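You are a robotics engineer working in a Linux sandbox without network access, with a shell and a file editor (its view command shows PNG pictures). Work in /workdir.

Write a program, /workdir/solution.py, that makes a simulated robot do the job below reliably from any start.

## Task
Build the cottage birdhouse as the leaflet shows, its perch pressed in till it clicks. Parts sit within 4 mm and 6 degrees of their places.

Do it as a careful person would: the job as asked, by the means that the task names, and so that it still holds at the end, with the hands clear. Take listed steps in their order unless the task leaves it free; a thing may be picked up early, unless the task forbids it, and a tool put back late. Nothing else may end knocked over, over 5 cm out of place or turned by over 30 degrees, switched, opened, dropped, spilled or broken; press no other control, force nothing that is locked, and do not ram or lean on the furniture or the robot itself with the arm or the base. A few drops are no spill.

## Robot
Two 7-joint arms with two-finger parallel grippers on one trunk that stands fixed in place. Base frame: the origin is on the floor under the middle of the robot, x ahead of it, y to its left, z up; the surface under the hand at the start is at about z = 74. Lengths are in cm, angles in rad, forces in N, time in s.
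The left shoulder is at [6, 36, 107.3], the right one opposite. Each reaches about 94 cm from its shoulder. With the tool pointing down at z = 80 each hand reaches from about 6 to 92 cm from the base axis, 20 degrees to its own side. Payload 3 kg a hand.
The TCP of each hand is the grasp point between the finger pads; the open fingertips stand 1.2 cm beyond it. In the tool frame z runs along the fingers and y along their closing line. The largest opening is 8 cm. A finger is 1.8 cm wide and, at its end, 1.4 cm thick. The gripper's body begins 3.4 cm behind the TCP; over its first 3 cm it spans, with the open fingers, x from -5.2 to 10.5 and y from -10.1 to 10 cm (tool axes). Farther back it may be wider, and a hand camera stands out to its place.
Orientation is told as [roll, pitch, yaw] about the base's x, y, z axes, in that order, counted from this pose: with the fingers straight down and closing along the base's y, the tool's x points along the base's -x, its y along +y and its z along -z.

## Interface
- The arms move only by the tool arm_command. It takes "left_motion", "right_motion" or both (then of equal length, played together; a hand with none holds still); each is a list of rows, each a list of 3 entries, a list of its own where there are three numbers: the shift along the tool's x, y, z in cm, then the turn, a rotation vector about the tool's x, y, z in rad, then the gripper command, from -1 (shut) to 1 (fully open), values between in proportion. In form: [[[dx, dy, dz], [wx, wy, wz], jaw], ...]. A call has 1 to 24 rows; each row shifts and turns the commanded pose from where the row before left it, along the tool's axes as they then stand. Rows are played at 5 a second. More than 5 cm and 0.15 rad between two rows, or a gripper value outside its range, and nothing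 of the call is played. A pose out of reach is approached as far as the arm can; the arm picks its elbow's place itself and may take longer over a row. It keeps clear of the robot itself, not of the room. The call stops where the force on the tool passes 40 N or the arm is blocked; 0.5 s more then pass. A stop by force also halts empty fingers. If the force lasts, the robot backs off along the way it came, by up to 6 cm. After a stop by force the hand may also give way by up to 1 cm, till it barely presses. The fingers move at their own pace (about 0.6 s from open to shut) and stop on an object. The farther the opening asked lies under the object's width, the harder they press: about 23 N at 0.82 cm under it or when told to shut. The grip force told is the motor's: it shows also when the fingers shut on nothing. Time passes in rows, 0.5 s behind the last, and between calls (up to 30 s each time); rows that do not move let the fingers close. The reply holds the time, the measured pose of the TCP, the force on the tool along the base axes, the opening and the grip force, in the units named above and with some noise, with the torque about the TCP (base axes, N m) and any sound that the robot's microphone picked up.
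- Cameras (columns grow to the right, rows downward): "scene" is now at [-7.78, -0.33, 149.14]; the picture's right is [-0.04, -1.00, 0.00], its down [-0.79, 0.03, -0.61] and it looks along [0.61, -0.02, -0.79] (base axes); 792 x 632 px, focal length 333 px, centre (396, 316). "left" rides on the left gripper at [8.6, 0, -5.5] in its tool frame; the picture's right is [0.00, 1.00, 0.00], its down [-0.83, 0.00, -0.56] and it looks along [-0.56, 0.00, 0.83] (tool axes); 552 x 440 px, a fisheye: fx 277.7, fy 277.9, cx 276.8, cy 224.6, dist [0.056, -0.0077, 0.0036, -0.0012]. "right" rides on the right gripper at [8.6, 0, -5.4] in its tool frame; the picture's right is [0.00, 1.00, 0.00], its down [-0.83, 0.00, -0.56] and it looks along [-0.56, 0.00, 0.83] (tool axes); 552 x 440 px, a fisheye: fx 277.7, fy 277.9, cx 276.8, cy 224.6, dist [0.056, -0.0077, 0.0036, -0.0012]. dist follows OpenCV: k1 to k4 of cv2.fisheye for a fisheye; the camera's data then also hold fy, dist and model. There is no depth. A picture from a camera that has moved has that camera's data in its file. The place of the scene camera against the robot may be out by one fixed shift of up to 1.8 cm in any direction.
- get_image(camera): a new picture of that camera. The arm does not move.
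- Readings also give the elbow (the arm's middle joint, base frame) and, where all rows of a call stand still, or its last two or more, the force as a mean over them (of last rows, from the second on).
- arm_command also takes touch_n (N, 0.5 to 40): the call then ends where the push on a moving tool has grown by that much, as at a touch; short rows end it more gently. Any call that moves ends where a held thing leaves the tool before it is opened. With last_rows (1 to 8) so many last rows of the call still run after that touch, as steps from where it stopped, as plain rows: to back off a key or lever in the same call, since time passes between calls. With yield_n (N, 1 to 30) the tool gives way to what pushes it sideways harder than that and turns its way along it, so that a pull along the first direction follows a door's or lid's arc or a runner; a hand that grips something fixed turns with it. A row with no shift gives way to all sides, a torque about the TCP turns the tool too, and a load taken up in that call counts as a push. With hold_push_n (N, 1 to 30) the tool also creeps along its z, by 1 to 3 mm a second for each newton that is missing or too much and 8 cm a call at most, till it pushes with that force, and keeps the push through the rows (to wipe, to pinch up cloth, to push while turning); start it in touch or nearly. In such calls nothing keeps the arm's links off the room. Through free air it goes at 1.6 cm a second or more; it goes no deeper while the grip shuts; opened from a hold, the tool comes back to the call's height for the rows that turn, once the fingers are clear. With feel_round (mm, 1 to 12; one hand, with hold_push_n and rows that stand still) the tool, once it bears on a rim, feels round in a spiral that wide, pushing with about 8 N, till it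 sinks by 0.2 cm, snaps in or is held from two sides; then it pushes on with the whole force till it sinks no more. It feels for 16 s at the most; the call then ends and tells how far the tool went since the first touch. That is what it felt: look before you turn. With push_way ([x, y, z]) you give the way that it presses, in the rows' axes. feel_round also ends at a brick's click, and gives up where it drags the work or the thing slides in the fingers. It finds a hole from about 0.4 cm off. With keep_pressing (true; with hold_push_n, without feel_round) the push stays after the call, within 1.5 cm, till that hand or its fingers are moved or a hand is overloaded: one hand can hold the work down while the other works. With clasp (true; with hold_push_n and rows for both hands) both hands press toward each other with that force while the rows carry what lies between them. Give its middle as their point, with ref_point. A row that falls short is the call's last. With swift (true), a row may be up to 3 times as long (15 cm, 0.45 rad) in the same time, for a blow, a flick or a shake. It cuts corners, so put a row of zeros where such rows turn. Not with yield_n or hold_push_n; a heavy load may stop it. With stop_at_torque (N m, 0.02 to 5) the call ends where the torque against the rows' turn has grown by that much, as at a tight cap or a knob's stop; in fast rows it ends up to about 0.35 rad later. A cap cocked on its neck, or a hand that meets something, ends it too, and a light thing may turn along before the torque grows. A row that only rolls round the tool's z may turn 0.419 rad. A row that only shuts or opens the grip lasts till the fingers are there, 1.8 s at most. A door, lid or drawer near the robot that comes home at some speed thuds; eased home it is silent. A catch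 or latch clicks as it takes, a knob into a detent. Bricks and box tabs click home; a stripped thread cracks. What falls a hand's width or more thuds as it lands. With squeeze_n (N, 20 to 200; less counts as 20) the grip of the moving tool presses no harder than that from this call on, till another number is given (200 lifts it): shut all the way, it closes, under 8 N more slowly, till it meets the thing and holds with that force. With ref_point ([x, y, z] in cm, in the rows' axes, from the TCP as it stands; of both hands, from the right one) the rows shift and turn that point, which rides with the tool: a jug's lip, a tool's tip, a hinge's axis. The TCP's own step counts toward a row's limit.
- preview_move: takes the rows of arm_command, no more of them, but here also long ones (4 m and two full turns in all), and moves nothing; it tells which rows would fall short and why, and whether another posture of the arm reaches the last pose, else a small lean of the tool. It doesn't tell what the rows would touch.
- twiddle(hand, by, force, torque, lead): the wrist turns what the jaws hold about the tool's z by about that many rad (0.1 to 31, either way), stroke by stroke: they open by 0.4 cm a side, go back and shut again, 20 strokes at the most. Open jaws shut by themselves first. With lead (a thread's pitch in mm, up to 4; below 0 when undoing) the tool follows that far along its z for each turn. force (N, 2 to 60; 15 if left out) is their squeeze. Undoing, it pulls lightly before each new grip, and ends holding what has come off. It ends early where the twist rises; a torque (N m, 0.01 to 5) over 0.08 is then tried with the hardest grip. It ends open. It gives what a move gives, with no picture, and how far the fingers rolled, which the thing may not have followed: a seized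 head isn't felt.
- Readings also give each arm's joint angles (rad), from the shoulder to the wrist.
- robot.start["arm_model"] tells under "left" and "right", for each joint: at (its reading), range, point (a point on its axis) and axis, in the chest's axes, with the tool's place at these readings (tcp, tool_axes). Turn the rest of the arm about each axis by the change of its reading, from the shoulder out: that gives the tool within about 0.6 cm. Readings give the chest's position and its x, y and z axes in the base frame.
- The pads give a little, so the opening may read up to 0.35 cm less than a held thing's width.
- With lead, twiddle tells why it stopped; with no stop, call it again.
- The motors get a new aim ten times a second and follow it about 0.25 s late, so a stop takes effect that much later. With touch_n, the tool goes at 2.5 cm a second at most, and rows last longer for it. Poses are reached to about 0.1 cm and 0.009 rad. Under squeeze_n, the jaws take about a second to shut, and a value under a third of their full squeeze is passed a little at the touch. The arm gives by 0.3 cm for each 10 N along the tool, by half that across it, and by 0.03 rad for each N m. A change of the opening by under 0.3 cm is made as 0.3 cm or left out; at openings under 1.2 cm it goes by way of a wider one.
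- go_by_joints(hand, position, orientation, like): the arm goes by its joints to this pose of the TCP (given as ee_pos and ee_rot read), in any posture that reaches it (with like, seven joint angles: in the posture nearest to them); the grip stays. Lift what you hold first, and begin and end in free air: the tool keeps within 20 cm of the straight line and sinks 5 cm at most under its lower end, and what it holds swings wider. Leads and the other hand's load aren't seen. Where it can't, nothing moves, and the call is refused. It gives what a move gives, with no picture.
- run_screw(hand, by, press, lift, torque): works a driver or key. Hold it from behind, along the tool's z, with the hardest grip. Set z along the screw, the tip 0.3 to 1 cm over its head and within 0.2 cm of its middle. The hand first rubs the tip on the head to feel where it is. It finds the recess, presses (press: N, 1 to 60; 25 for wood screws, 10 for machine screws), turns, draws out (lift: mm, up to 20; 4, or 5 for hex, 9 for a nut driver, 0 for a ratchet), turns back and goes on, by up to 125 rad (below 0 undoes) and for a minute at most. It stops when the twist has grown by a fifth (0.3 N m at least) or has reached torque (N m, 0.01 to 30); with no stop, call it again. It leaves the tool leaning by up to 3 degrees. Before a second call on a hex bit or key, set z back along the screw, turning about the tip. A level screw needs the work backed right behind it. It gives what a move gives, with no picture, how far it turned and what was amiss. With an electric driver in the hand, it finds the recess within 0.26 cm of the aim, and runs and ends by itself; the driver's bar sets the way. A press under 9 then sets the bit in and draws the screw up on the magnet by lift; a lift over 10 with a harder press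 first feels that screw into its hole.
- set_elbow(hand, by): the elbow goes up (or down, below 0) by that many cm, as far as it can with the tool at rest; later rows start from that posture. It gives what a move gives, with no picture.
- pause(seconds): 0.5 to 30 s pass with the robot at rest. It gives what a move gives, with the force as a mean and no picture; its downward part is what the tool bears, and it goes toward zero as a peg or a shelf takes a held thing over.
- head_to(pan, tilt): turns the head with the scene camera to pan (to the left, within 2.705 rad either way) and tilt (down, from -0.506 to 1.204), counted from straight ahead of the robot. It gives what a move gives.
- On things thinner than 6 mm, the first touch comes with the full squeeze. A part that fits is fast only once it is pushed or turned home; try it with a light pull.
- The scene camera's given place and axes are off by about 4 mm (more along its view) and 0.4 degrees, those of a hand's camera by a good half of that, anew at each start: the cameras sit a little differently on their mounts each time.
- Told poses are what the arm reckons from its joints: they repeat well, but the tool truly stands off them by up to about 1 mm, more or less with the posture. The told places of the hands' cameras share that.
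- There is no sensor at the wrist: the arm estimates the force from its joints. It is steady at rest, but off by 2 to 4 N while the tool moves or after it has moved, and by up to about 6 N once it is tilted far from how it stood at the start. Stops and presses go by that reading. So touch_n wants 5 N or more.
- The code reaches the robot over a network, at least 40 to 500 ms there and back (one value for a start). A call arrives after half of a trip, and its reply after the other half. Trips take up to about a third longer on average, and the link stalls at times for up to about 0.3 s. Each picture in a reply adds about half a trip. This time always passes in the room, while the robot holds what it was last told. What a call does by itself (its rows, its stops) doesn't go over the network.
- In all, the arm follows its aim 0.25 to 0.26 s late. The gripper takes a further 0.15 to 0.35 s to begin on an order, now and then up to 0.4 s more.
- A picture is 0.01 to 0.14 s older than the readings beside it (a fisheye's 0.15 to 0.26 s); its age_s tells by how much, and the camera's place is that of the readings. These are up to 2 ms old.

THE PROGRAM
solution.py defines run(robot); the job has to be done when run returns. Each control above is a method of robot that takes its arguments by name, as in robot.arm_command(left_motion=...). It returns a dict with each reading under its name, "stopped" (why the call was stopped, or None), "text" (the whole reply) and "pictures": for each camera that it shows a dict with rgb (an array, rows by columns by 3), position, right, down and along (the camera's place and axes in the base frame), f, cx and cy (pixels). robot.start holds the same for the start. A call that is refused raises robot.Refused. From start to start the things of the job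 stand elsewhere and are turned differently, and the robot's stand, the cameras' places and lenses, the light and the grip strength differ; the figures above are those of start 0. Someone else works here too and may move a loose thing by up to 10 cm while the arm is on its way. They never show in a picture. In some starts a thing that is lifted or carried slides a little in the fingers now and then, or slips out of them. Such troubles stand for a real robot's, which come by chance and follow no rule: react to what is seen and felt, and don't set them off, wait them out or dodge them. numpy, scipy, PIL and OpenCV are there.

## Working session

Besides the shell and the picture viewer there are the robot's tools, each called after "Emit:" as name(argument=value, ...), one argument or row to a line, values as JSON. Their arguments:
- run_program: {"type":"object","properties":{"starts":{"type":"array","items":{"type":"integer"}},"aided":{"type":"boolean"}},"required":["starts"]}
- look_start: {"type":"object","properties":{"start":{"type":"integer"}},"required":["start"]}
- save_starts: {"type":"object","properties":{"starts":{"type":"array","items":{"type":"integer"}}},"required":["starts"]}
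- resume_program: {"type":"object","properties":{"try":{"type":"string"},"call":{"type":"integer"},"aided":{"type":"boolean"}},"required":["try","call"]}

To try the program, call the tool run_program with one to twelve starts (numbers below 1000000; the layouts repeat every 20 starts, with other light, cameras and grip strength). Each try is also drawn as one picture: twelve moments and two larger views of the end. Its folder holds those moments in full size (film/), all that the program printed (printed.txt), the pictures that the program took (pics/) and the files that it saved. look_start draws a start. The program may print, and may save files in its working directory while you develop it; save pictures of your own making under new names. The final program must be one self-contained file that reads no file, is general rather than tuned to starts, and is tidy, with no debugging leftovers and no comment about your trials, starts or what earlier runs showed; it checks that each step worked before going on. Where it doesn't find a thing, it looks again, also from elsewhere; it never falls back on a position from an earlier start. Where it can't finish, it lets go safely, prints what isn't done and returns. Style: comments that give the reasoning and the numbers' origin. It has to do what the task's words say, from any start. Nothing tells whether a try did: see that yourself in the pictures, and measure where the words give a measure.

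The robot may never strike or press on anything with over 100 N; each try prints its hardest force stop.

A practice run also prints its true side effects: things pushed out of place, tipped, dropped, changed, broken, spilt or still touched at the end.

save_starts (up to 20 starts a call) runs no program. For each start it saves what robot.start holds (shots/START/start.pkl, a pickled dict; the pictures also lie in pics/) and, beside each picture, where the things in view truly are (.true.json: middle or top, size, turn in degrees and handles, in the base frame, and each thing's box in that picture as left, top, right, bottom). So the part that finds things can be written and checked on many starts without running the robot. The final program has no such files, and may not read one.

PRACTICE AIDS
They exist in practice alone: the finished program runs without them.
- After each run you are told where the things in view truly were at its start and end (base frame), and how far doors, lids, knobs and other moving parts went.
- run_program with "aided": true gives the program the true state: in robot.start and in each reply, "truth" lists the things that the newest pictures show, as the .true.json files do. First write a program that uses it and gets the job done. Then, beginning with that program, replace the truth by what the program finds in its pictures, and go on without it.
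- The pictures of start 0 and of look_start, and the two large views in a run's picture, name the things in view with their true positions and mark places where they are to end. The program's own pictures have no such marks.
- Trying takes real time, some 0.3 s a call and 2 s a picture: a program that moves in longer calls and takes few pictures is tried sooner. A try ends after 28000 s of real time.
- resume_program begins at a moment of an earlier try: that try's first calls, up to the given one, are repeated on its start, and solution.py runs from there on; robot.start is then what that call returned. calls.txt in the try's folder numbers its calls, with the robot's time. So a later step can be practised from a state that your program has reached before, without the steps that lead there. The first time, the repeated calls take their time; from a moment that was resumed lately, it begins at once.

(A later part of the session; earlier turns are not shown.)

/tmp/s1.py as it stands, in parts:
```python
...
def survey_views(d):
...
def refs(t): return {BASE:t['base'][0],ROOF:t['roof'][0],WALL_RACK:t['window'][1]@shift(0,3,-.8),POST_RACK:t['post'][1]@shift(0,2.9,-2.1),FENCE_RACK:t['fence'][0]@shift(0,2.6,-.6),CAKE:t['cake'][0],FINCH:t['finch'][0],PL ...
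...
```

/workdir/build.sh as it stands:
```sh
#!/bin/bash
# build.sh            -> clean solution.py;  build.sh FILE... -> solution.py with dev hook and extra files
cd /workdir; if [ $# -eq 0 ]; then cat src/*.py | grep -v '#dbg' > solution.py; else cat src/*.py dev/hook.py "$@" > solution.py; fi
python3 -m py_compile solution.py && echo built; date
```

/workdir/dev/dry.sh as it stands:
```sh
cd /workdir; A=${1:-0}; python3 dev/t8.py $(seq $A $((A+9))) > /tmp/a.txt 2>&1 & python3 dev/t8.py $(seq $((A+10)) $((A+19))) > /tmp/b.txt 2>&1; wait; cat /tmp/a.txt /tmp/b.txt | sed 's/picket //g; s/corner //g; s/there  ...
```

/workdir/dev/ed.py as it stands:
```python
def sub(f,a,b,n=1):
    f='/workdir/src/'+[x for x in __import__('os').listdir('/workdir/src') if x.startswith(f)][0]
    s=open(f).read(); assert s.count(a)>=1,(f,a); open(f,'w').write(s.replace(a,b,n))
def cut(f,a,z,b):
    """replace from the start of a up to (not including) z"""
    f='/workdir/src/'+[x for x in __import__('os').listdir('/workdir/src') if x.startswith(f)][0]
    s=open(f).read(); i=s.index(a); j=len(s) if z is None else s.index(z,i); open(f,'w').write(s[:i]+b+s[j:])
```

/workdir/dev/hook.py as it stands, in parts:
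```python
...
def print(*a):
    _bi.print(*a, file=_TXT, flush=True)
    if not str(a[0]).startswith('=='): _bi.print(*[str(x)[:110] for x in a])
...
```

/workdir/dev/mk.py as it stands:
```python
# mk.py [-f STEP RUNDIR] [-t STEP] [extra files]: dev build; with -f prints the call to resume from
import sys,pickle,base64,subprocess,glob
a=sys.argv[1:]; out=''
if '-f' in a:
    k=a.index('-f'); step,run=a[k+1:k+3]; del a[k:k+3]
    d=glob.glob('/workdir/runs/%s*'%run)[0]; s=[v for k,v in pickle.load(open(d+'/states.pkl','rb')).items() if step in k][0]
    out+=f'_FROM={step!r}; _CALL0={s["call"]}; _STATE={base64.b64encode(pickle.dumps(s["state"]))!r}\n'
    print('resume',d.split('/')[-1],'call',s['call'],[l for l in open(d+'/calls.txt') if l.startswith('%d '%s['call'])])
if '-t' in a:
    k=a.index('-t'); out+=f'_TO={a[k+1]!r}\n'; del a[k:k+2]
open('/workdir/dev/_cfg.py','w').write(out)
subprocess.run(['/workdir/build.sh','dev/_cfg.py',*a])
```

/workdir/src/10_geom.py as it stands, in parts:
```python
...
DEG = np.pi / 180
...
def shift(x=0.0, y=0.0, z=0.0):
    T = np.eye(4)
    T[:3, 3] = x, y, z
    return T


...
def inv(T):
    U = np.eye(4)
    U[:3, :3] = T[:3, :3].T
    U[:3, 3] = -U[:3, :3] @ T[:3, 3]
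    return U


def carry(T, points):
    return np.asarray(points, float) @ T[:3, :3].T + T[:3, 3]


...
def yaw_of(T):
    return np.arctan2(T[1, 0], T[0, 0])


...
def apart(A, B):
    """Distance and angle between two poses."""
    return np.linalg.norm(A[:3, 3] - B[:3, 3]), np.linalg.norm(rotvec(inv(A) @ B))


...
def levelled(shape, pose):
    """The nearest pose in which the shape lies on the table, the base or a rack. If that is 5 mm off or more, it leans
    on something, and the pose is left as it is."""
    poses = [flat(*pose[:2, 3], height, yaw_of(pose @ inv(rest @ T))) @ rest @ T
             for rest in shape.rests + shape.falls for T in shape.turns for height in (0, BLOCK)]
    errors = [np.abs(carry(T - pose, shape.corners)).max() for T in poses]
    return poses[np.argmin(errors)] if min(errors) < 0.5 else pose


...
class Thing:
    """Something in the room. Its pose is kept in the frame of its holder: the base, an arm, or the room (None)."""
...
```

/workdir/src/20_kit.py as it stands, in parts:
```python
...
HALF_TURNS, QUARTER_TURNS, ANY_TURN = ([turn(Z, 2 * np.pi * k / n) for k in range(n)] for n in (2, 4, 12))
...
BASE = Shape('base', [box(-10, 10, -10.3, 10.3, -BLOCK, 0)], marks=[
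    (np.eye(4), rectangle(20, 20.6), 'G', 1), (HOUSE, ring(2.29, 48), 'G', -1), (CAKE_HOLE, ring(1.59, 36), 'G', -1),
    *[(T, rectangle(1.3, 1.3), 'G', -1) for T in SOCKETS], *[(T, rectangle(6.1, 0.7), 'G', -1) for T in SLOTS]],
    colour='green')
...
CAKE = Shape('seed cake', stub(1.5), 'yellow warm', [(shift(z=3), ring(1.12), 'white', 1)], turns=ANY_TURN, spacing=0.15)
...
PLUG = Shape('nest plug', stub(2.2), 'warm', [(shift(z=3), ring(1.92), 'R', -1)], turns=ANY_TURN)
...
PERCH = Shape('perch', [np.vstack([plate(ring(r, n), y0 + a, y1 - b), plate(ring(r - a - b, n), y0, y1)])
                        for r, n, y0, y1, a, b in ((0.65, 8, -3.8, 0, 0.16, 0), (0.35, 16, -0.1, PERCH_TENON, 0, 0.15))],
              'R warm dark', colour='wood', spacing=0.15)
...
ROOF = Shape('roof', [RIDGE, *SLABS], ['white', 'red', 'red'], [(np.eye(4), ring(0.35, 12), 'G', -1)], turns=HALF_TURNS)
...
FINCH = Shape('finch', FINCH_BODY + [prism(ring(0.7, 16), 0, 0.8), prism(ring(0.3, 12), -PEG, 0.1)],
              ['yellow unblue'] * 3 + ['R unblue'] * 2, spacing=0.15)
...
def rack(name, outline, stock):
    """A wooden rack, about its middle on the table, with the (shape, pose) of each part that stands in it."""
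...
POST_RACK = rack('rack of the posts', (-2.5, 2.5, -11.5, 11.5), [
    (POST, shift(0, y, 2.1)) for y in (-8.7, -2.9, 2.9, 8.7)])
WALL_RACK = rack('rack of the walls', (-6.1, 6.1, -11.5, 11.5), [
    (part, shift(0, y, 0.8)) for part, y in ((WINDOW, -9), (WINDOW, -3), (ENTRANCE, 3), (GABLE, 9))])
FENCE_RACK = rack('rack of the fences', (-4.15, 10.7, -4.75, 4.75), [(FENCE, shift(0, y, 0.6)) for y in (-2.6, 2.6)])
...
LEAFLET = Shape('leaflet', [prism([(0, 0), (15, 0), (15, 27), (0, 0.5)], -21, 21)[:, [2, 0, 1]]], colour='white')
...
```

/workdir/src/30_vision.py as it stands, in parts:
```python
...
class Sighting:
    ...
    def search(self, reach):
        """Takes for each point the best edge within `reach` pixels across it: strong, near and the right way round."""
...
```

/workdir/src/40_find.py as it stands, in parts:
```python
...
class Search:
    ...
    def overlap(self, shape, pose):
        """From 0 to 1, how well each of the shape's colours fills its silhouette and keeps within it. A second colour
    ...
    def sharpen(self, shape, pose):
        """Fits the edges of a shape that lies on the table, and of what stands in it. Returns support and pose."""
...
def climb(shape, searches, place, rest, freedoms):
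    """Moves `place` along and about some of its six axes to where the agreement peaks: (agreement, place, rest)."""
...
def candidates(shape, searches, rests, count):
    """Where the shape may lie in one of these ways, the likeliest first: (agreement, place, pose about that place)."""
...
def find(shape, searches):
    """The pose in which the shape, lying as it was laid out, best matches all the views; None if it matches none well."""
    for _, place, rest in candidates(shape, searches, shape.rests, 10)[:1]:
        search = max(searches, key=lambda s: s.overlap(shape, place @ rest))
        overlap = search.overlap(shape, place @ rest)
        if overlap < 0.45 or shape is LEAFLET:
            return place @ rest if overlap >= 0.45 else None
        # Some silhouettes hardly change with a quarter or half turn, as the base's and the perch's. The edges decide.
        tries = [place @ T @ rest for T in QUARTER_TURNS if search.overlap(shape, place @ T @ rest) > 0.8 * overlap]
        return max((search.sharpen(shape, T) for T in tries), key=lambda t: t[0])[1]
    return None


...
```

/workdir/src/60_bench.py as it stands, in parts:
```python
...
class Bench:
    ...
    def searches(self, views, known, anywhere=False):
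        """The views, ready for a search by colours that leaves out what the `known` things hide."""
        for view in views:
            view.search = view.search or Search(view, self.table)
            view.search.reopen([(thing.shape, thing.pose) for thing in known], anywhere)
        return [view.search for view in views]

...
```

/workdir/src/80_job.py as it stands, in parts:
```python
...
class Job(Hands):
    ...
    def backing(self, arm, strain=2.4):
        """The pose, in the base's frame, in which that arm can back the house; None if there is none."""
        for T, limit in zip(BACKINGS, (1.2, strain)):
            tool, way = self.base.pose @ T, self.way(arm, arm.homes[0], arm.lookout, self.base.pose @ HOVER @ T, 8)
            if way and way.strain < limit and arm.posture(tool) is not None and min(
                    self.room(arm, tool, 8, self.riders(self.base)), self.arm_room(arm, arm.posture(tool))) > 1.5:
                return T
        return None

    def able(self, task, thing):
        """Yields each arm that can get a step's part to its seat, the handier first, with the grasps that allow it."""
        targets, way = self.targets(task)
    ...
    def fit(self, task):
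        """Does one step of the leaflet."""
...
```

```bash
cd /workdir; cat > /tmp/e4.py <<'E'
exec(open('/workdir/dev/ed.py').read())
sub('40','''        return max((search.sharpen(shape, T) for T in tries), key=lambda t: t[0])[1]
''','''        fits = []
        for nudge in 0.5 * np.array([0 * X, X, -X, Y, -Y]):        # from 5 mm off, a fit may catch on the wrong edges
            fits += [search.sharpen(shape, shift(*nudge) @ T) for T in tries]
            if max(support for support, _ in fits) > 0.8:
                break
        return max(fits, key=lambda fit: fit[0])[1]
''')
E
cat > /tmp/s4.py <<'E'
__name__='x'
exec(open('/tmp/s1.py').read())
ds=sorted(glob.glob('runs/03[34]*')+glob.glob('runs/04[12]*'))[int(sys.argv[1])::2]
for d in ds:
    b,vs,t=survey_views(d); b.things=[b.base]; t0=time.time(); out=[]
    for sh in (ROOF, WALL_RACK, POST_RACK, FENCE_RACK, LEAFLET, CAKE, FINCH, PLUG, PERCH):
        P=find(sh,b.searches(vs,b.things))
        if P is None: out.append('no '+sh.name); continue
        th=Thing(sh,P); b.things+=[th]+[Thing(p,T,th) for p,T in sh.stock]
        if sh is LEAFLET: continue
        T=refs(t)[sh]; dd=np.linalg.norm(carry(P,sh.middle)-carry(T,sh.middle)); a=min(apart(P@U,T)[1] for U in (HALF_TURNS if sh is POST_RACK else sh.turns)) if sh.turns is not ANY_TURN else 0
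        if dd>1 or a>.25: out.append('%s %.1f %d'%(sh.name,dd,a/DEG))
    print(d[-3:],'%.0fs'%(time.time()-t0),out,flush=True)
E
python3 /tmp/s4.py 0 > /tmp/a0.txt 2>&1 & python3 /tmp/s4.py 1 > /tmp/b0.txt 2>&1; wait; python3 /tmp/e4.py; python3 /tmp/s4.py 0 > /tmp/a.txt 2>&1 & python3 /tmp/s4.py 1 > /tmp/b.txt 2>&1; wait; paste <(cat /tmp/a0.txt /tmp/b0.txt) <(cat /tmp/a.txt /tmp/b.txt) | grep "'"
```

```text
231 9s ['perch 0.8 179']	231 10s ['perch 0.8 179']
233 9s ['perch 0.5 170']	233 10s ['perch 1.3 174']
235 9s ['rack of the fences 1.9 0', 'perch 0.7 177']	235 10s ['rack of the fences 2.0 0', 'perch 0.7 178']
239 9s ['perch 0.2 177']	239 10s ['perch 0.8 176']
245 9s ['perch 0.4 178']	245 10s ['perch 0.7 179']
247 9s ['perch 0.2 173']	247 10s ['perch 0.3 174']
249 10s ['finch 2.2 118']	249 10s ['finch 2.1 120']
365 9s ['finch 2.7 179', 'perch 0.4 178']	365 10s ['finch 2.7 179', 'perch 0.1 178']
367 10s ['perch 0.3 17']	367 10s ['perch 0.4 17']
369 9s ['rack of the walls 0.4 179', 'finch 1.9 96', 'perch 0.3 179']	369 9s ['rack of the walls 0.4 179', 'finch 3.5 145', 'perch 1.1 177']
234 9s ['perch 0.1 179']	234 10s ['perch 0.1 179']
238 9s ['perch 0.2 179']	238 10s ['perch 1.0 178']
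240 9s ['perch 0.1 177']	240 9s ['perch 0.1 177']
244 9s ['perch 0.3 179']	244 9s ['perch 0.3 179']
248 9s ['perch 0.2 176']	248 10s ['perch 0.1 177']
252 9s ['perch 0.5 175']	252 10s ['perch 0.9 176']
260 9s ['perch 0.1 178']	260 10s ['perch 0.2 178']
214 10s ['finch 3.1 127', 'perch 0.2 178']	214 10s ['finch 2.6 126', 'perch 0.2 178']
362 11s ['perch 0.4 178']	362 10s ['perch 0.2 179']
366 9s ['finch 2.7 162']	366 9s ['finch 1.4 92']
368 10s ['rack of the walls 0.3 179']	368 10s ['rack of the walls 0.6 179']
370 9s ['perch 0.4 176']	370 9s ['perch 0.4 176']
```

```bash
cd /workdir; cat > /tmp/s3.py <<'E'
__name__='x'
exec(open('/tmp/s1.py').read())
for d in ('runs/042_start368','runs/042_start369','runs/033_start235'):
    b,vs,t=survey_views(d); sh=WALL_RACK if '042' in d else FENCE_RACK
    S=b.searches(vs,[x for x in b.things if x.shape in (BASE,ROOF)])
    T=refs(t)[sh]
    for a,place,rest in candidates(sh,S,sh.rests,10)[:1]:
        P=place@rest
        for U in HALF_TURNS:
            Q=place@U@rest; D=inv(T)@Q
            print(d[-3:],D[:2,3].round(1),round(yaw_of(D)/DEG),np.round([s.overlap(sh,Q) for s in S],2))
            for s in S: print('    ',np.round([s.sharpen(sh,shift(*n)@Q)[0] for n in 0.5*np.array([0*X,X,-X,Y,-Y])],2))
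            a,p2,_=climb(sh,S,place@U,rest,(0,1,5)); D=inv(T)@p2@rest; print('   climbed',round(a,2),D[:2,3].round(1),round(yaw_of(D)/DEG),np.round([s.sharpen(sh,p2@rest)[0] for s in S],2))
E
python3 /tmp/s3.py
```

```text
368 [-0.2  0.4] -178 [0.64 0.54 0.62]
     [0.42 0.43 0.43 0.43 0.42]
     [0.52 0.54 0.52 0.52 0.52]
     [0.62 0.67 0.6  0.62 0.6 ]
   climbed 0.6 [-0.2  0.4] -178 [0.42 0.52 0.62]
368 [-0.1 -2.5] 2 [0.42 0.05 0.42]
     [0.43 0.54 0.42 0.41 0.45]
     [0.22 0.22 0.24 0.23 0.24]
     [0.34 0.34 0.34 0.35 0.34]
   climbed 0.6 [-0.   0.4] -1 [0.96 0.53 0.82]
369 [-0.3  0.2] 180 [0.61 0.47 0.58]
     [0.48 0.48 0.48 0.48 0.45]
     [0.35 0.34 0.35 0.34 0.35]
     [0.54 0.51 0.54 0.54 0.55]
   climbed 0.56 [-0.3  0.2] 180 [0.48 0.35 0.54]
369 [-0.3 -2.7] 0 [0.44 0.04 0.28]
     [0.44 0.74 0.44 0.49 0.53]
     [0.19 0.17 0.2  0.24 0.19]
     [0.33 0.37 0.36 0.33 0.32]
   climbed 0.55 [-0.3  0. ] 0 [0.95 0.52 0.83]
235 [-0.  -0.1] 0 [0.67 0.84 0.81]
     [0.92 0.92 0.92 0.91 0.92]
     [0.73 0.74 0.73 0.77 0.74]
     [0.78 0.78 0.78 0.78 0.78]
   climbed 0.77 [-0.  -0.1] 0 [0.92 0.73 0.78]
235 [ 6.5 -0. ] -180 [0.05 0.57 0.18]
     [0.47 0.47 0.46 0.47 0.46]
     [0.35 0.35 0.35 0.35 0.18]
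     [0.5 0.5 0.5 0.5 0.5]
   climbed 0.63 [ 0.6 -0.1] -180 [0.73 0.51 0.59]
```

```bash
cd /workdir; cat > /tmp/e5.py <<'E'
exec(open('/workdir/dev/ed.py').read())
cut('40','        tries = [place @ T @ rest for T in QUARTER_TURNS','    return None\n\n\ndef find_fallen','''        tries = [place @ rest] + [climb(shape, searches, place @ T, rest, (0, 1, 5))[1] @ rest for T in QUARTER_TURNS[1:]]
        return max((search.sharpen(shape, T) for T in tries if search.overlap(shape, T) > 0.8 * overlap),
                   key=lambda fit: fit[0])[1]
''')
E
python3 /tmp/e5.py; python3 /tmp/s4.py 0 > /tmp/a.txt 2>&1 & python3 /tmp/s4.py 1 > /tmp/b.txt 2>&1; wait; paste <(cat /tmp/a0.txt /tmp/b0.txt) <(cat /tmp/a.txt /tmp/b.txt) | grep "'"
```

```text
231 9s ['perch 0.8 179']	231 11s []
233 9s ['perch 0.5 170']	233 10s []
235 9s ['rack of the fences 1.9 0', 'perch 0.7 177']	235 11s ['rack of the fences 1.9 0']
239 9s ['perch 0.2 177']	239 11s []
241 9s []	241 11s ['perch 0.2 177']
243 9s []	243 10s ['perch 0.1 178']
245 9s ['perch 0.4 178']	245 11s []
247 9s ['perch 0.2 173']	247 11s ['perch 0.2 171']
249 10s ['finch 2.2 118']	249 11s ['finch 2.2 118']
203 9s []	203 11s ['perch 0.3 179']
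327 10s []	327 12s ['perch 0.3 175']
365 9s ['finch 2.7 179', 'perch 0.4 178']	365 12s ['finch 2.7 180']
367 10s ['perch 0.3 17']	367 12s ['perch 0.7 160']
369 9s ['rack of the walls 0.4 179', 'finch 1.9 96', 'perch 0.3 179']	369 11s ['finch 1.9 96']
234 9s ['perch 0.1 179']	234 11s []
238 9s ['perch 0.2 179']	238 11s ['perch 0.2 179']
240 9s ['perch 0.1 177']	240 11s ['perch 0.1 177']
244 9s ['perch 0.3 179']	244 10s []
246 9s []	246 10s ['perch 0.4 179']
248 9s ['perch 0.2 176']	248 12s []
250 9s []	250 11s ['perch 0.2 179']
252 9s ['perch 0.5 175']	252 11s []
260 9s ['perch 0.1 178']	260 11s []
214 10s ['finch 3.1 127', 'perch 0.2 178']	214 12s ['finch 3.2 129', 'perch 0.2 178']
362 11s ['perch 0.4 178']	362 13s []
366 9s ['finch 2.7 162']	366 12s ['finch 1.2 92', 'perch 0.2 174']
368 10s ['rack of the walls 0.3 179']	368 12s []
370 9s ['perch 0.4 176']	370 12s ['perch 0.4 178']
```

```bash
cd /workdir; python3 - <<'E'
exec(open('/workdir/dev/ed.py').read())
sub('10','''    """The nearest pose in which the shape lies on the table, the base or a rack. If that is 5 mm off or more, it leans
    on something, and the pose is left as it is."""''','''    """The nearest pose in which the shape lies on the table, the base or a rack. If that is 5 mm off or more, a part
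    leans on something, and the pose is left as it is."""''')
sub('10',"if min(errors) < 0.5 else pose","if min(errors) < 0.5 or shape.stock else pose")
E
for d in runs/0[2-4]*; do f=$(ls $d/log.txt $d/printed.txt 2>/dev/null | head -1); grep -H "slipped" $f; done | sed 's/runs.//; s/.log.txt//; s/.printed.txt//' | cut -c1-90; ls -d runs/0[2-4]* | wc -l
```

```text
022_start43:the picket fence has slipped out of the fingers
023_start102:base: the base has slipped out of the fingers
023_start107:the corner post has slipped out of the fingers
025_start117:the picket fence has slipped out of the fingers
025_start117:the picket fence has slipped out of the fingers
025_start122:the corner post has slipped out of the fingers
025_start123:picket fence 1: the picket fence has slipped out of the fingers
028_start107:roof: the roof has slipped out of the fingers
028_start122:picket fence 2: the picket fence has slipped out of the fingers
029_start201:base: the base has slipped out of the fingers
029_start206:corner post 1: the corner post has slipped out of the fingers
029_start208:finch: the finch has slipped out of the fingers
029_start213:base: the finch has slipped out of the fingers
029_start213:corner post 2: the corner post has slipped out of the fingers
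030_start201:picket fence 1: the picket fence has slipped out of the fingers
030_start204:roof: the roof has slipped out of the fingers
030_start227:base: the finch has slipped out of the fingers
033_start236:corner post 3: the corner post has slipped out of the fingers
033_start236:corner post 3: the corner post has slipped out of the fingers
033_start239:base: the base has slipped out of the fingers
033_start242:base: the base has slipped out of the fingers
034_start244:corner post 4: the corner post has slipped out of the fingers
034_start256:finch: the finch has slipped out of the fingers
035_start301:base: the base has slipped out of the fingers
035_start301:seed cake: the seed cake has slipped out of the fingers
035_start302:base: the base has slipped out of the fingers
035_start302:corner post 3: the corner post has slipped out of the fingers
037_start327:corner post 2: the corner post has slipped out of the fingers
037_start327:corner post 2: the corner post has slipped out of the fingers
037_start327:corner post 2: the corner post has slipped out of the fingers
037_start327:corner post 3: the corner post has slipped out of the fingers
041_start317:roof: the roof has slipped out of the fingers
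042_start361:picket fence 2: the picket fence has slipped out of the fingers
042_start365:picket fence 2: the picket fence has slipped out of the fingers
042_start365:finch: the finch has slipped out of the fingers
042_start366:corner post 1: the corner post has slipped out of the fingers
125
```

```bash
cd /workdir; bash dev/dry.sh | grep -i "fail\|Trace\|Error"; python3 dev/mk.py -f 'picket fence 2' 042_start361 -t 'picket fence 2'
```

```text
built
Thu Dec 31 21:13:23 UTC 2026
resume 042_start361 call 501 ['501 1063.8 s pause\n']
```

Emit:
resume_program(
  try="042_start361",
  call=501,
  aided=true,
)

```text
start 361: the program ran to its end; ended at 1394 s after 151 calls; force stops 0; side effects: none; picture: runs/043_start361/film.png
truly, at the start (base frame, cm): birdhouse base middle [52.7, -8.3, 75.1], turned 43.0 degrees; nest plug middle [33.9, -56.3, 75.5], turned 89.0 degrees; seed cake middle [40.3, -62.3, 75.5], turned -120.0 degrees; corner post middle [38.4, 30.0, 80.8], turned -99.0 degrees; corner post middle [44.2, 29.1, 80.8], turned -99.0 degrees; corner post middle [49.9, 28.1, 80.8], turned -99.0 degrees; corner post middle [55.6, 27.1, 80.8], turned -99.0 degrees; window wall middle [37.1, 14.8, 80.3], turned -88.0 degrees; window wall middle [43.1, 15.0, 80.3], turned -88.0 degrees; entrance wall middle [48.6, 15.2, 82.9], turned -88.0 degrees; gable wall middle [54.8, 15.4, 82.9], turned -88.0 degrees; picket fence middle [39.3, -39.0, 77.4], turned -107.0 degrees; picket fence middle [44.3, -40.6, 77.4], turned -107.0 degrees; birdhouse roof middle [61.2, -35.9, 79.0], turned -34.0 degrees; carved finch middle [30.8, -8.8, 74.9], turned 115.0 degrees; perch middle [33.5, -19.7, 74.6], turned -87.0 degrees
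truly, at the end (base frame, cm): birdhouse base middle [55.1, -3.0, 75.1], turned -90.0 degrees; seed cake middle [47.5, -3.2, 76.3], turned -103.0 degrees; corner post middle [62.7, -8.5, 80.8], turned -179.0 degrees; corner post middle [62.6, 2.5, 80.8], turned 179.0 degrees; corner post middle [52.7, -8.5, 80.8], turned -91.0 degrees; corner post middle [52.6, 2.5, 80.8], turned -88.0 degrees; window wall middle [57.8, -8.5, 81.7], turned -180.0 degrees; window wall middle [57.6, 2.5, 81.7], turned -179.0 degrees; entrance wall middle [52.2, -3.1, 84.3], turned -90.0 degrees; gable wall middle [62.6, -3.0, 84.3], turned -90.0 degrees; picket fence middle [46.8, -9.0, 77.6], turned 90.0 degrees; picket fence middle [46.8, 3.0, 77.6], turned 90.0 degrees; birdhouse roof middle [61.2, -35.9, 79.0], turned -34.0 degrees; carved finch middle [30.8, -8.8, 74.9], turned 115.0 degrees; perch middle [49.9, -3.1, 82.2], turned -90.0 degrees; trim rack middle [40.9, -43.0, 75.0], turned -107.0 degrees
picket fence 2: the picket fence has slipped out of the fingers
picket fence 2: the picket fence has slipped out of the fingers
The birdhouse is built.
```

```bash
cd /workdir; grep -v " fit " runs/043_start361/log.txt | cut -c1-170; python3 dev/mk.py -f 'base' 042_start327 -t 'seed cake'
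```

```text
== picket fence 2 call 501 clock 1063.8 1063.8 cpu 1
   . plan picket fence right 11.3 3 [ 44.334 -40.532  79.294] -17 0
   . locate 0 picket fence 0.92 0.79 [2.16 1.09 2.16 1.09] True
   . width picket fence 5.95 [ 1.8 -1.  -0.4] 39.4
   . call 518 arm_command stopped: stopped in row 1 (right hand): the held thing left the tool; the commanded pose is now the measured one | ['heard: thud']
picket fence 2: the picket fence has slipped out of the fingers
   . seek picket fence [1, 2, 3, 4] 0.95 0.95 (array([ 41.9, -36.2,  76.4]), array([ 0., -1., -0.]), True)
== picket fence 2 call 538 clock 1065.1 1132.2 cpu 9
   . plan picket fence right 4.9 2 [ 42.542 -34.928  77.703] 64 180
   . locate 5 picket fence 0.86 0.96 [2.77 2.77] True
   . width picket fence 5.89 [1.4 1.6 0.2] 39.8
   . call 553 arm_command stopped: stopped in row 6 (right hand): the held thing left the tool; the commanded pose is now the measured one | []
picket fence 2: the picket fence has slipped out of the fingers
   . seek picket fence [6, 7, 8, 9] 0.95 0.95 (array([ 42. , -36. ,  76.4]), array([-0., -1., -0.]), True)
== picket fence 2 call 574 clock 1065.1 1209.4 cpu 18
   . plan picket fence right 4.8 2 [ 42.667 -34.711  77.696] 64 180
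   . locate 10 picket fence 0.92 0.96 [2.84 2.84] True
   . width picket fence 5.89 [ 1.8 -0.3 -0.4] 40.0
   . locate 11 picket fence 0.79 0.0 [0.79 0.79] False
   . seek picket fence [12, 13, 14, 15] 0.9 0.96 (array([ 38.8, -27. ,  76.8]), array([-0.,  0.,  1.]), True)
   . plan picket fence right 11.2 0 [ 38.776 -26.986  78.751] 180 0
   . locate 16 picket fence 0.9 0.96 [2.81 2.82] True
   . width picket fence 5.95 [0.4 0.3 1.2] 40.0
   . line_up [-0.012 -0.03  -0.004] [-0.002  0.001 -0.003]
   . call 643 arm_command stopped: stopped in row 21 (right hand): the force on the tool changed by as much as was asked; the commanded pose now lies on the row's line, a
   . left -0.02 [0.9 0.8 0.4]
   . rel [ 0.054  0.01  -0.016]
   . locate 19 picket fence 0.89 0.7 [1.05] True
== roof call 647 clock 1065.1 1382.7 cpu 30
The birdhouse is built.
built
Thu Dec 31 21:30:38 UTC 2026
resume 042_start327 call 43 ['43 99.4 s pause\n']
```

```bash
cd /workdir; ls; ls runs | tail -5; grep -c "_DBG\|dbg" solution.py; wc -l src/*.py
```

```text
__pycache__
build.sh
dev
pics
runs
shots
solution.py
src
start0
view
042_start367
042_start368
042_start369
042_start370
043_start361
26
   321 src/10_geom.py
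   201 src/20_kit.py
   164 src/30_vision.py
   192 src/40_find.py
   264 src/50_arm.py
   392 src/60_bench.py
   259 src/70_hands.py
   390 src/80_job.py
  2183 total
```

Emit:
resume_program(
  try="042_start327",
  call=43,
  aided=true,
)

```text
start 327: the program ran to its end; ended at 516 s after 182 calls; force stops 0; side effects: none; picture: runs/044_start327/film.png
truly, at the start (base frame, cm): birdhouse base middle [66.7, 4.7, 75.1], turned -90.0 degrees; nest plug middle [59.7, -48.5, 75.5], turned 77.0 degrees; seed cake middle [46.0, -42.0, 75.5], turned -78.0 degrees; corner post middle [54.8, 38.7, 80.8], turned -69.0 degrees; corner post middle [60.2, 40.8, 80.8], turned -69.0 degrees; corner post middle [65.6, 43.0, 80.8], turned -69.0 degrees; corner post middle [71.0, 45.1, 80.8], turned -69.0 degrees; window wall middle [61.8, 26.1, 80.3], turned -94.0 degrees; window wall middle [67.7, 25.7, 80.3], turned -94.0 degrees; entrance wall middle [73.3, 25.3, 82.9], turned -94.0 degrees; gable wall middle [79.4, 25.0, 82.9], turned -94.0 degrees; picket fence middle [47.3, -25.4, 77.4], turned -76.0 degrees; picket fence middle [52.4, -24.1, 77.4], turned -76.0 degrees; birdhouse roof middle [69.1, -22.3, 79.0], turned 6.0 degrees; carved finch middle [51.3, -5.9, 74.9], turned -119.0 degrees; perch middle [61.9, -9.2, 74.6], turned -107.0 degrees
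truly, at the end (base frame, cm): birdhouse base middle [55.1, -1.0, 75.1], turned -90.0 degrees; nest plug middle [59.7, -48.5, 75.5], turned 77.0 degrees; seed cake middle [47.4, -0.9, 76.3], turned 4.0 degrees; corner post middle [54.8, 38.7, 80.8], turned -69.0 degrees; corner post middle [60.2, 40.8, 80.8], turned -69.0 degrees; corner post middle [65.6, 43.0, 80.8], turned -69.0 degrees; corner post middle [71.0, 45.1, 80.8], turned -69.0 degrees; window wall middle [61.8, 26.1, 80.3], turned -94.0 degrees; window wall middle [67.7, 25.7, 80.3], turned -94.0 degrees; entrance wall middle [73.3, 25.3, 82.9], turned -94.0 degrees; gable wall middle [79.4, 25.0, 82.9], turned -94.0 degrees; picket fence middle [47.3, -25.4, 77.4], turned -76.0 degrees; picket fence middle [52.4, -24.1, 77.4], turned -76.0 degrees; birdhouse roof middle [70.6, -28.7, 79.0], turned 7.0 degrees; carved finch middle [47.9, 15.1, 74.9], turned 180.0 degrees; perch middle [69.0, -57.0, 74.6], turned 135.0 degrees
base: the right hand fell 3.7 cm and 0.01 rad short: stopped in row 5 (right hand): the force on the tool chan
Not done: the click of the perch
```

```bash
cd /workdir; ls runs/044_start327; cat runs/044_start327/log.txt | cut -c1-260 | tail -80; cat runs/044_start327/printed.txt | tail
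```

```text
calls.pkl
calls.txt
film
film.png
log.txt
pics
printed.txt
solution.py
states.pkl
views.pkl
== base call 43 clock 99.4 99.4 cpu 1
   . site [55. -1.] -90 ['finch', 'perch']
   . plan finch right 2.4 1 [50.416 -5.239 75.35 ] 152 90
   . locate 0 finch 0.76 0.96 [2.68 1.8  1.85 2.1  2.67 1.81 1.85 2.1 ] True
   . width finch 4.65 [1.3 1.4 1.7] 43.7
   . locate 1 finch 0.76 0.93 [2.63 1.91 1.91 2.1  2.62 1.91 1.91 2.1 ] True
   . plan perch right 2.4 0 [61.409 -9.035 75.351] -19 135
   . locate 2 perch 0.91 0.89 [2.67 2.35 2.47 2.44 2.33 2.67 2.68 2.33 2.47 2.45 2.35 2.66] True
   . width perch 1.17 [-0.8  0.4  0.5] 43.7
   . call 80 arm_command stopped: stopped in row 5 (right hand): the force on the tool changed by as much as was asked; the commanded pose now lies on the row's line, as far along as the tool got | []
base: the right hand fell 3.7 cm and 0.01 rad short: stopped in row 5 (right hand): the force on the tool changed by as much as was asked; the commanded pose now lies on the row's line, as far along as the tool got
   . locate 3 base 1.0 0.98 [2.96 2.96] True
   . calib left [-0.043  0.024  0.039  0.001 -0.001  0.002  0.045  0.123 -0.338  0.001 -0.    -0.003] [1. 1. 1. 1. 1. 1. 1.]
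   . seek roof [10] 0.78 0.96 (array([ 70.5, -28.6,  79.4]), array([ 0.  , -0.01,  1.  ]), True)
   . seek roof [11] 0.79 0.95 (array([ 70.9, -29.2,  78.5]), array([ 0.  , -0.02,  1.  ]), False)
   . seek roof ['', 12, 13] 0.89 0.55 (array([ 70.5, -28.7,  79. ]), array([-0., -0.,  1.]), True)
== base call 143 clock 315.0 334.2 cpu 28
   . site [55. -1.] -90 ['perch']
   . plan perch right 2.0 0 [61.456 -9.078 75.349] 164 45
   . locate 14 perch 1.0 0.91 [2.8  2.06 2.36 2.34 2.8  2.78 2.82 1.94 2.36 2.35 2.81 2.82] True
   . width perch 1.17 [-1.3  1.   0.9] 43.9
   . locate 15 perch 0.92 0.74 [2.38 1.88 2.14 2.03 2.39 2.4  2.38 1.88 2.14 2.03 2.39 2.4 ] True
   . plan base right 1.3 0 [63.636  4.67  76.286] 90 90
   . locate 16 base 1.0 0.93 [2.85 2.85] True
   . width base 6.58 [0.6 0.7 2. ] 44.4
   . call 182 arm_command stopped: stopped in row 9 (right hand): the force on the tool changed by as much as was asked; the commanded pose now lies on the row's line, as far along as the tool got | []
   . locate 17 base 1.0 0.92 [2.84 2.84] True
== seed cake call 186 clock 315.0 434.9 cpu 38
   . plan seed cake right 3.8 3 [ 45.881 -41.987  76.85 ] -22 60
   . locate 18 seed cake 0.86 0.89 [2.64 2.3  2.63 2.31] True
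   . width seed cake 2.86 [-1.4  0.6  1.4] 44.6
   . fit 19 | seed cake 0.80 0.00 -0.00 0.01 r 0 0 0 | base 1.00 0.00 0.00 -0.13 r 0 0 0
   . fit 20 | seed cake 0.80 -0.00 -0.01 0.01 r 0 0 0 | base 1.00 0.00 0.00 -0.12 r 0 0 0
   . line_up [0.01  0.068 0.058] [ 0.001 -0.001  0.004]
   . call 212 arm_command stopped: stopped in row 9 (right hand): the force on the tool changed by as much as was asked; the commanded pose now lies on the row's line, as far along as the tool got | []
   . left 1.24 [-2.8 -0.4  1.2]
   . fit 21 | seed cake 0.80 -0.00 -0.01 0.01 r 0 0 0 | base 1.00 0.00 0.00 -0.11 r 0 0 0
   . line_up [ 0.001 -0.041 -0.104] [ 0.002 -0.001  0.004]
   . call 217 arm_command stopped: stopped in row 18 (right hand): the force on the tool changed by as much as was asked; the commanded pose now lies on the row's line, as far along as the tool got | []
   . left 0.12 [1.1 0.5 1.8]
   . rel [-0.046 -0.024  0.094]
   . fit 22 | base 1.00 -0.02 0.04 -0.12 r 0 0 0
   . fit 22 | base 1.00 0.01 0.00 -0.02 r 0 0 0 | seed cake 0.76 -0.07 0.04 0.02 r 0 0 1
   . locate 22 seed cake 0.76 0.75 [2.6] True
== nest plug call 221 clock 436.9 504.6 cpu 42
Not done: the click of the perch
base: the right hand fell 3.7 cm and 0.01 rad short: stopped in row 5 (right hand): the force on the tool chan
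Not done: the click of the perch
```

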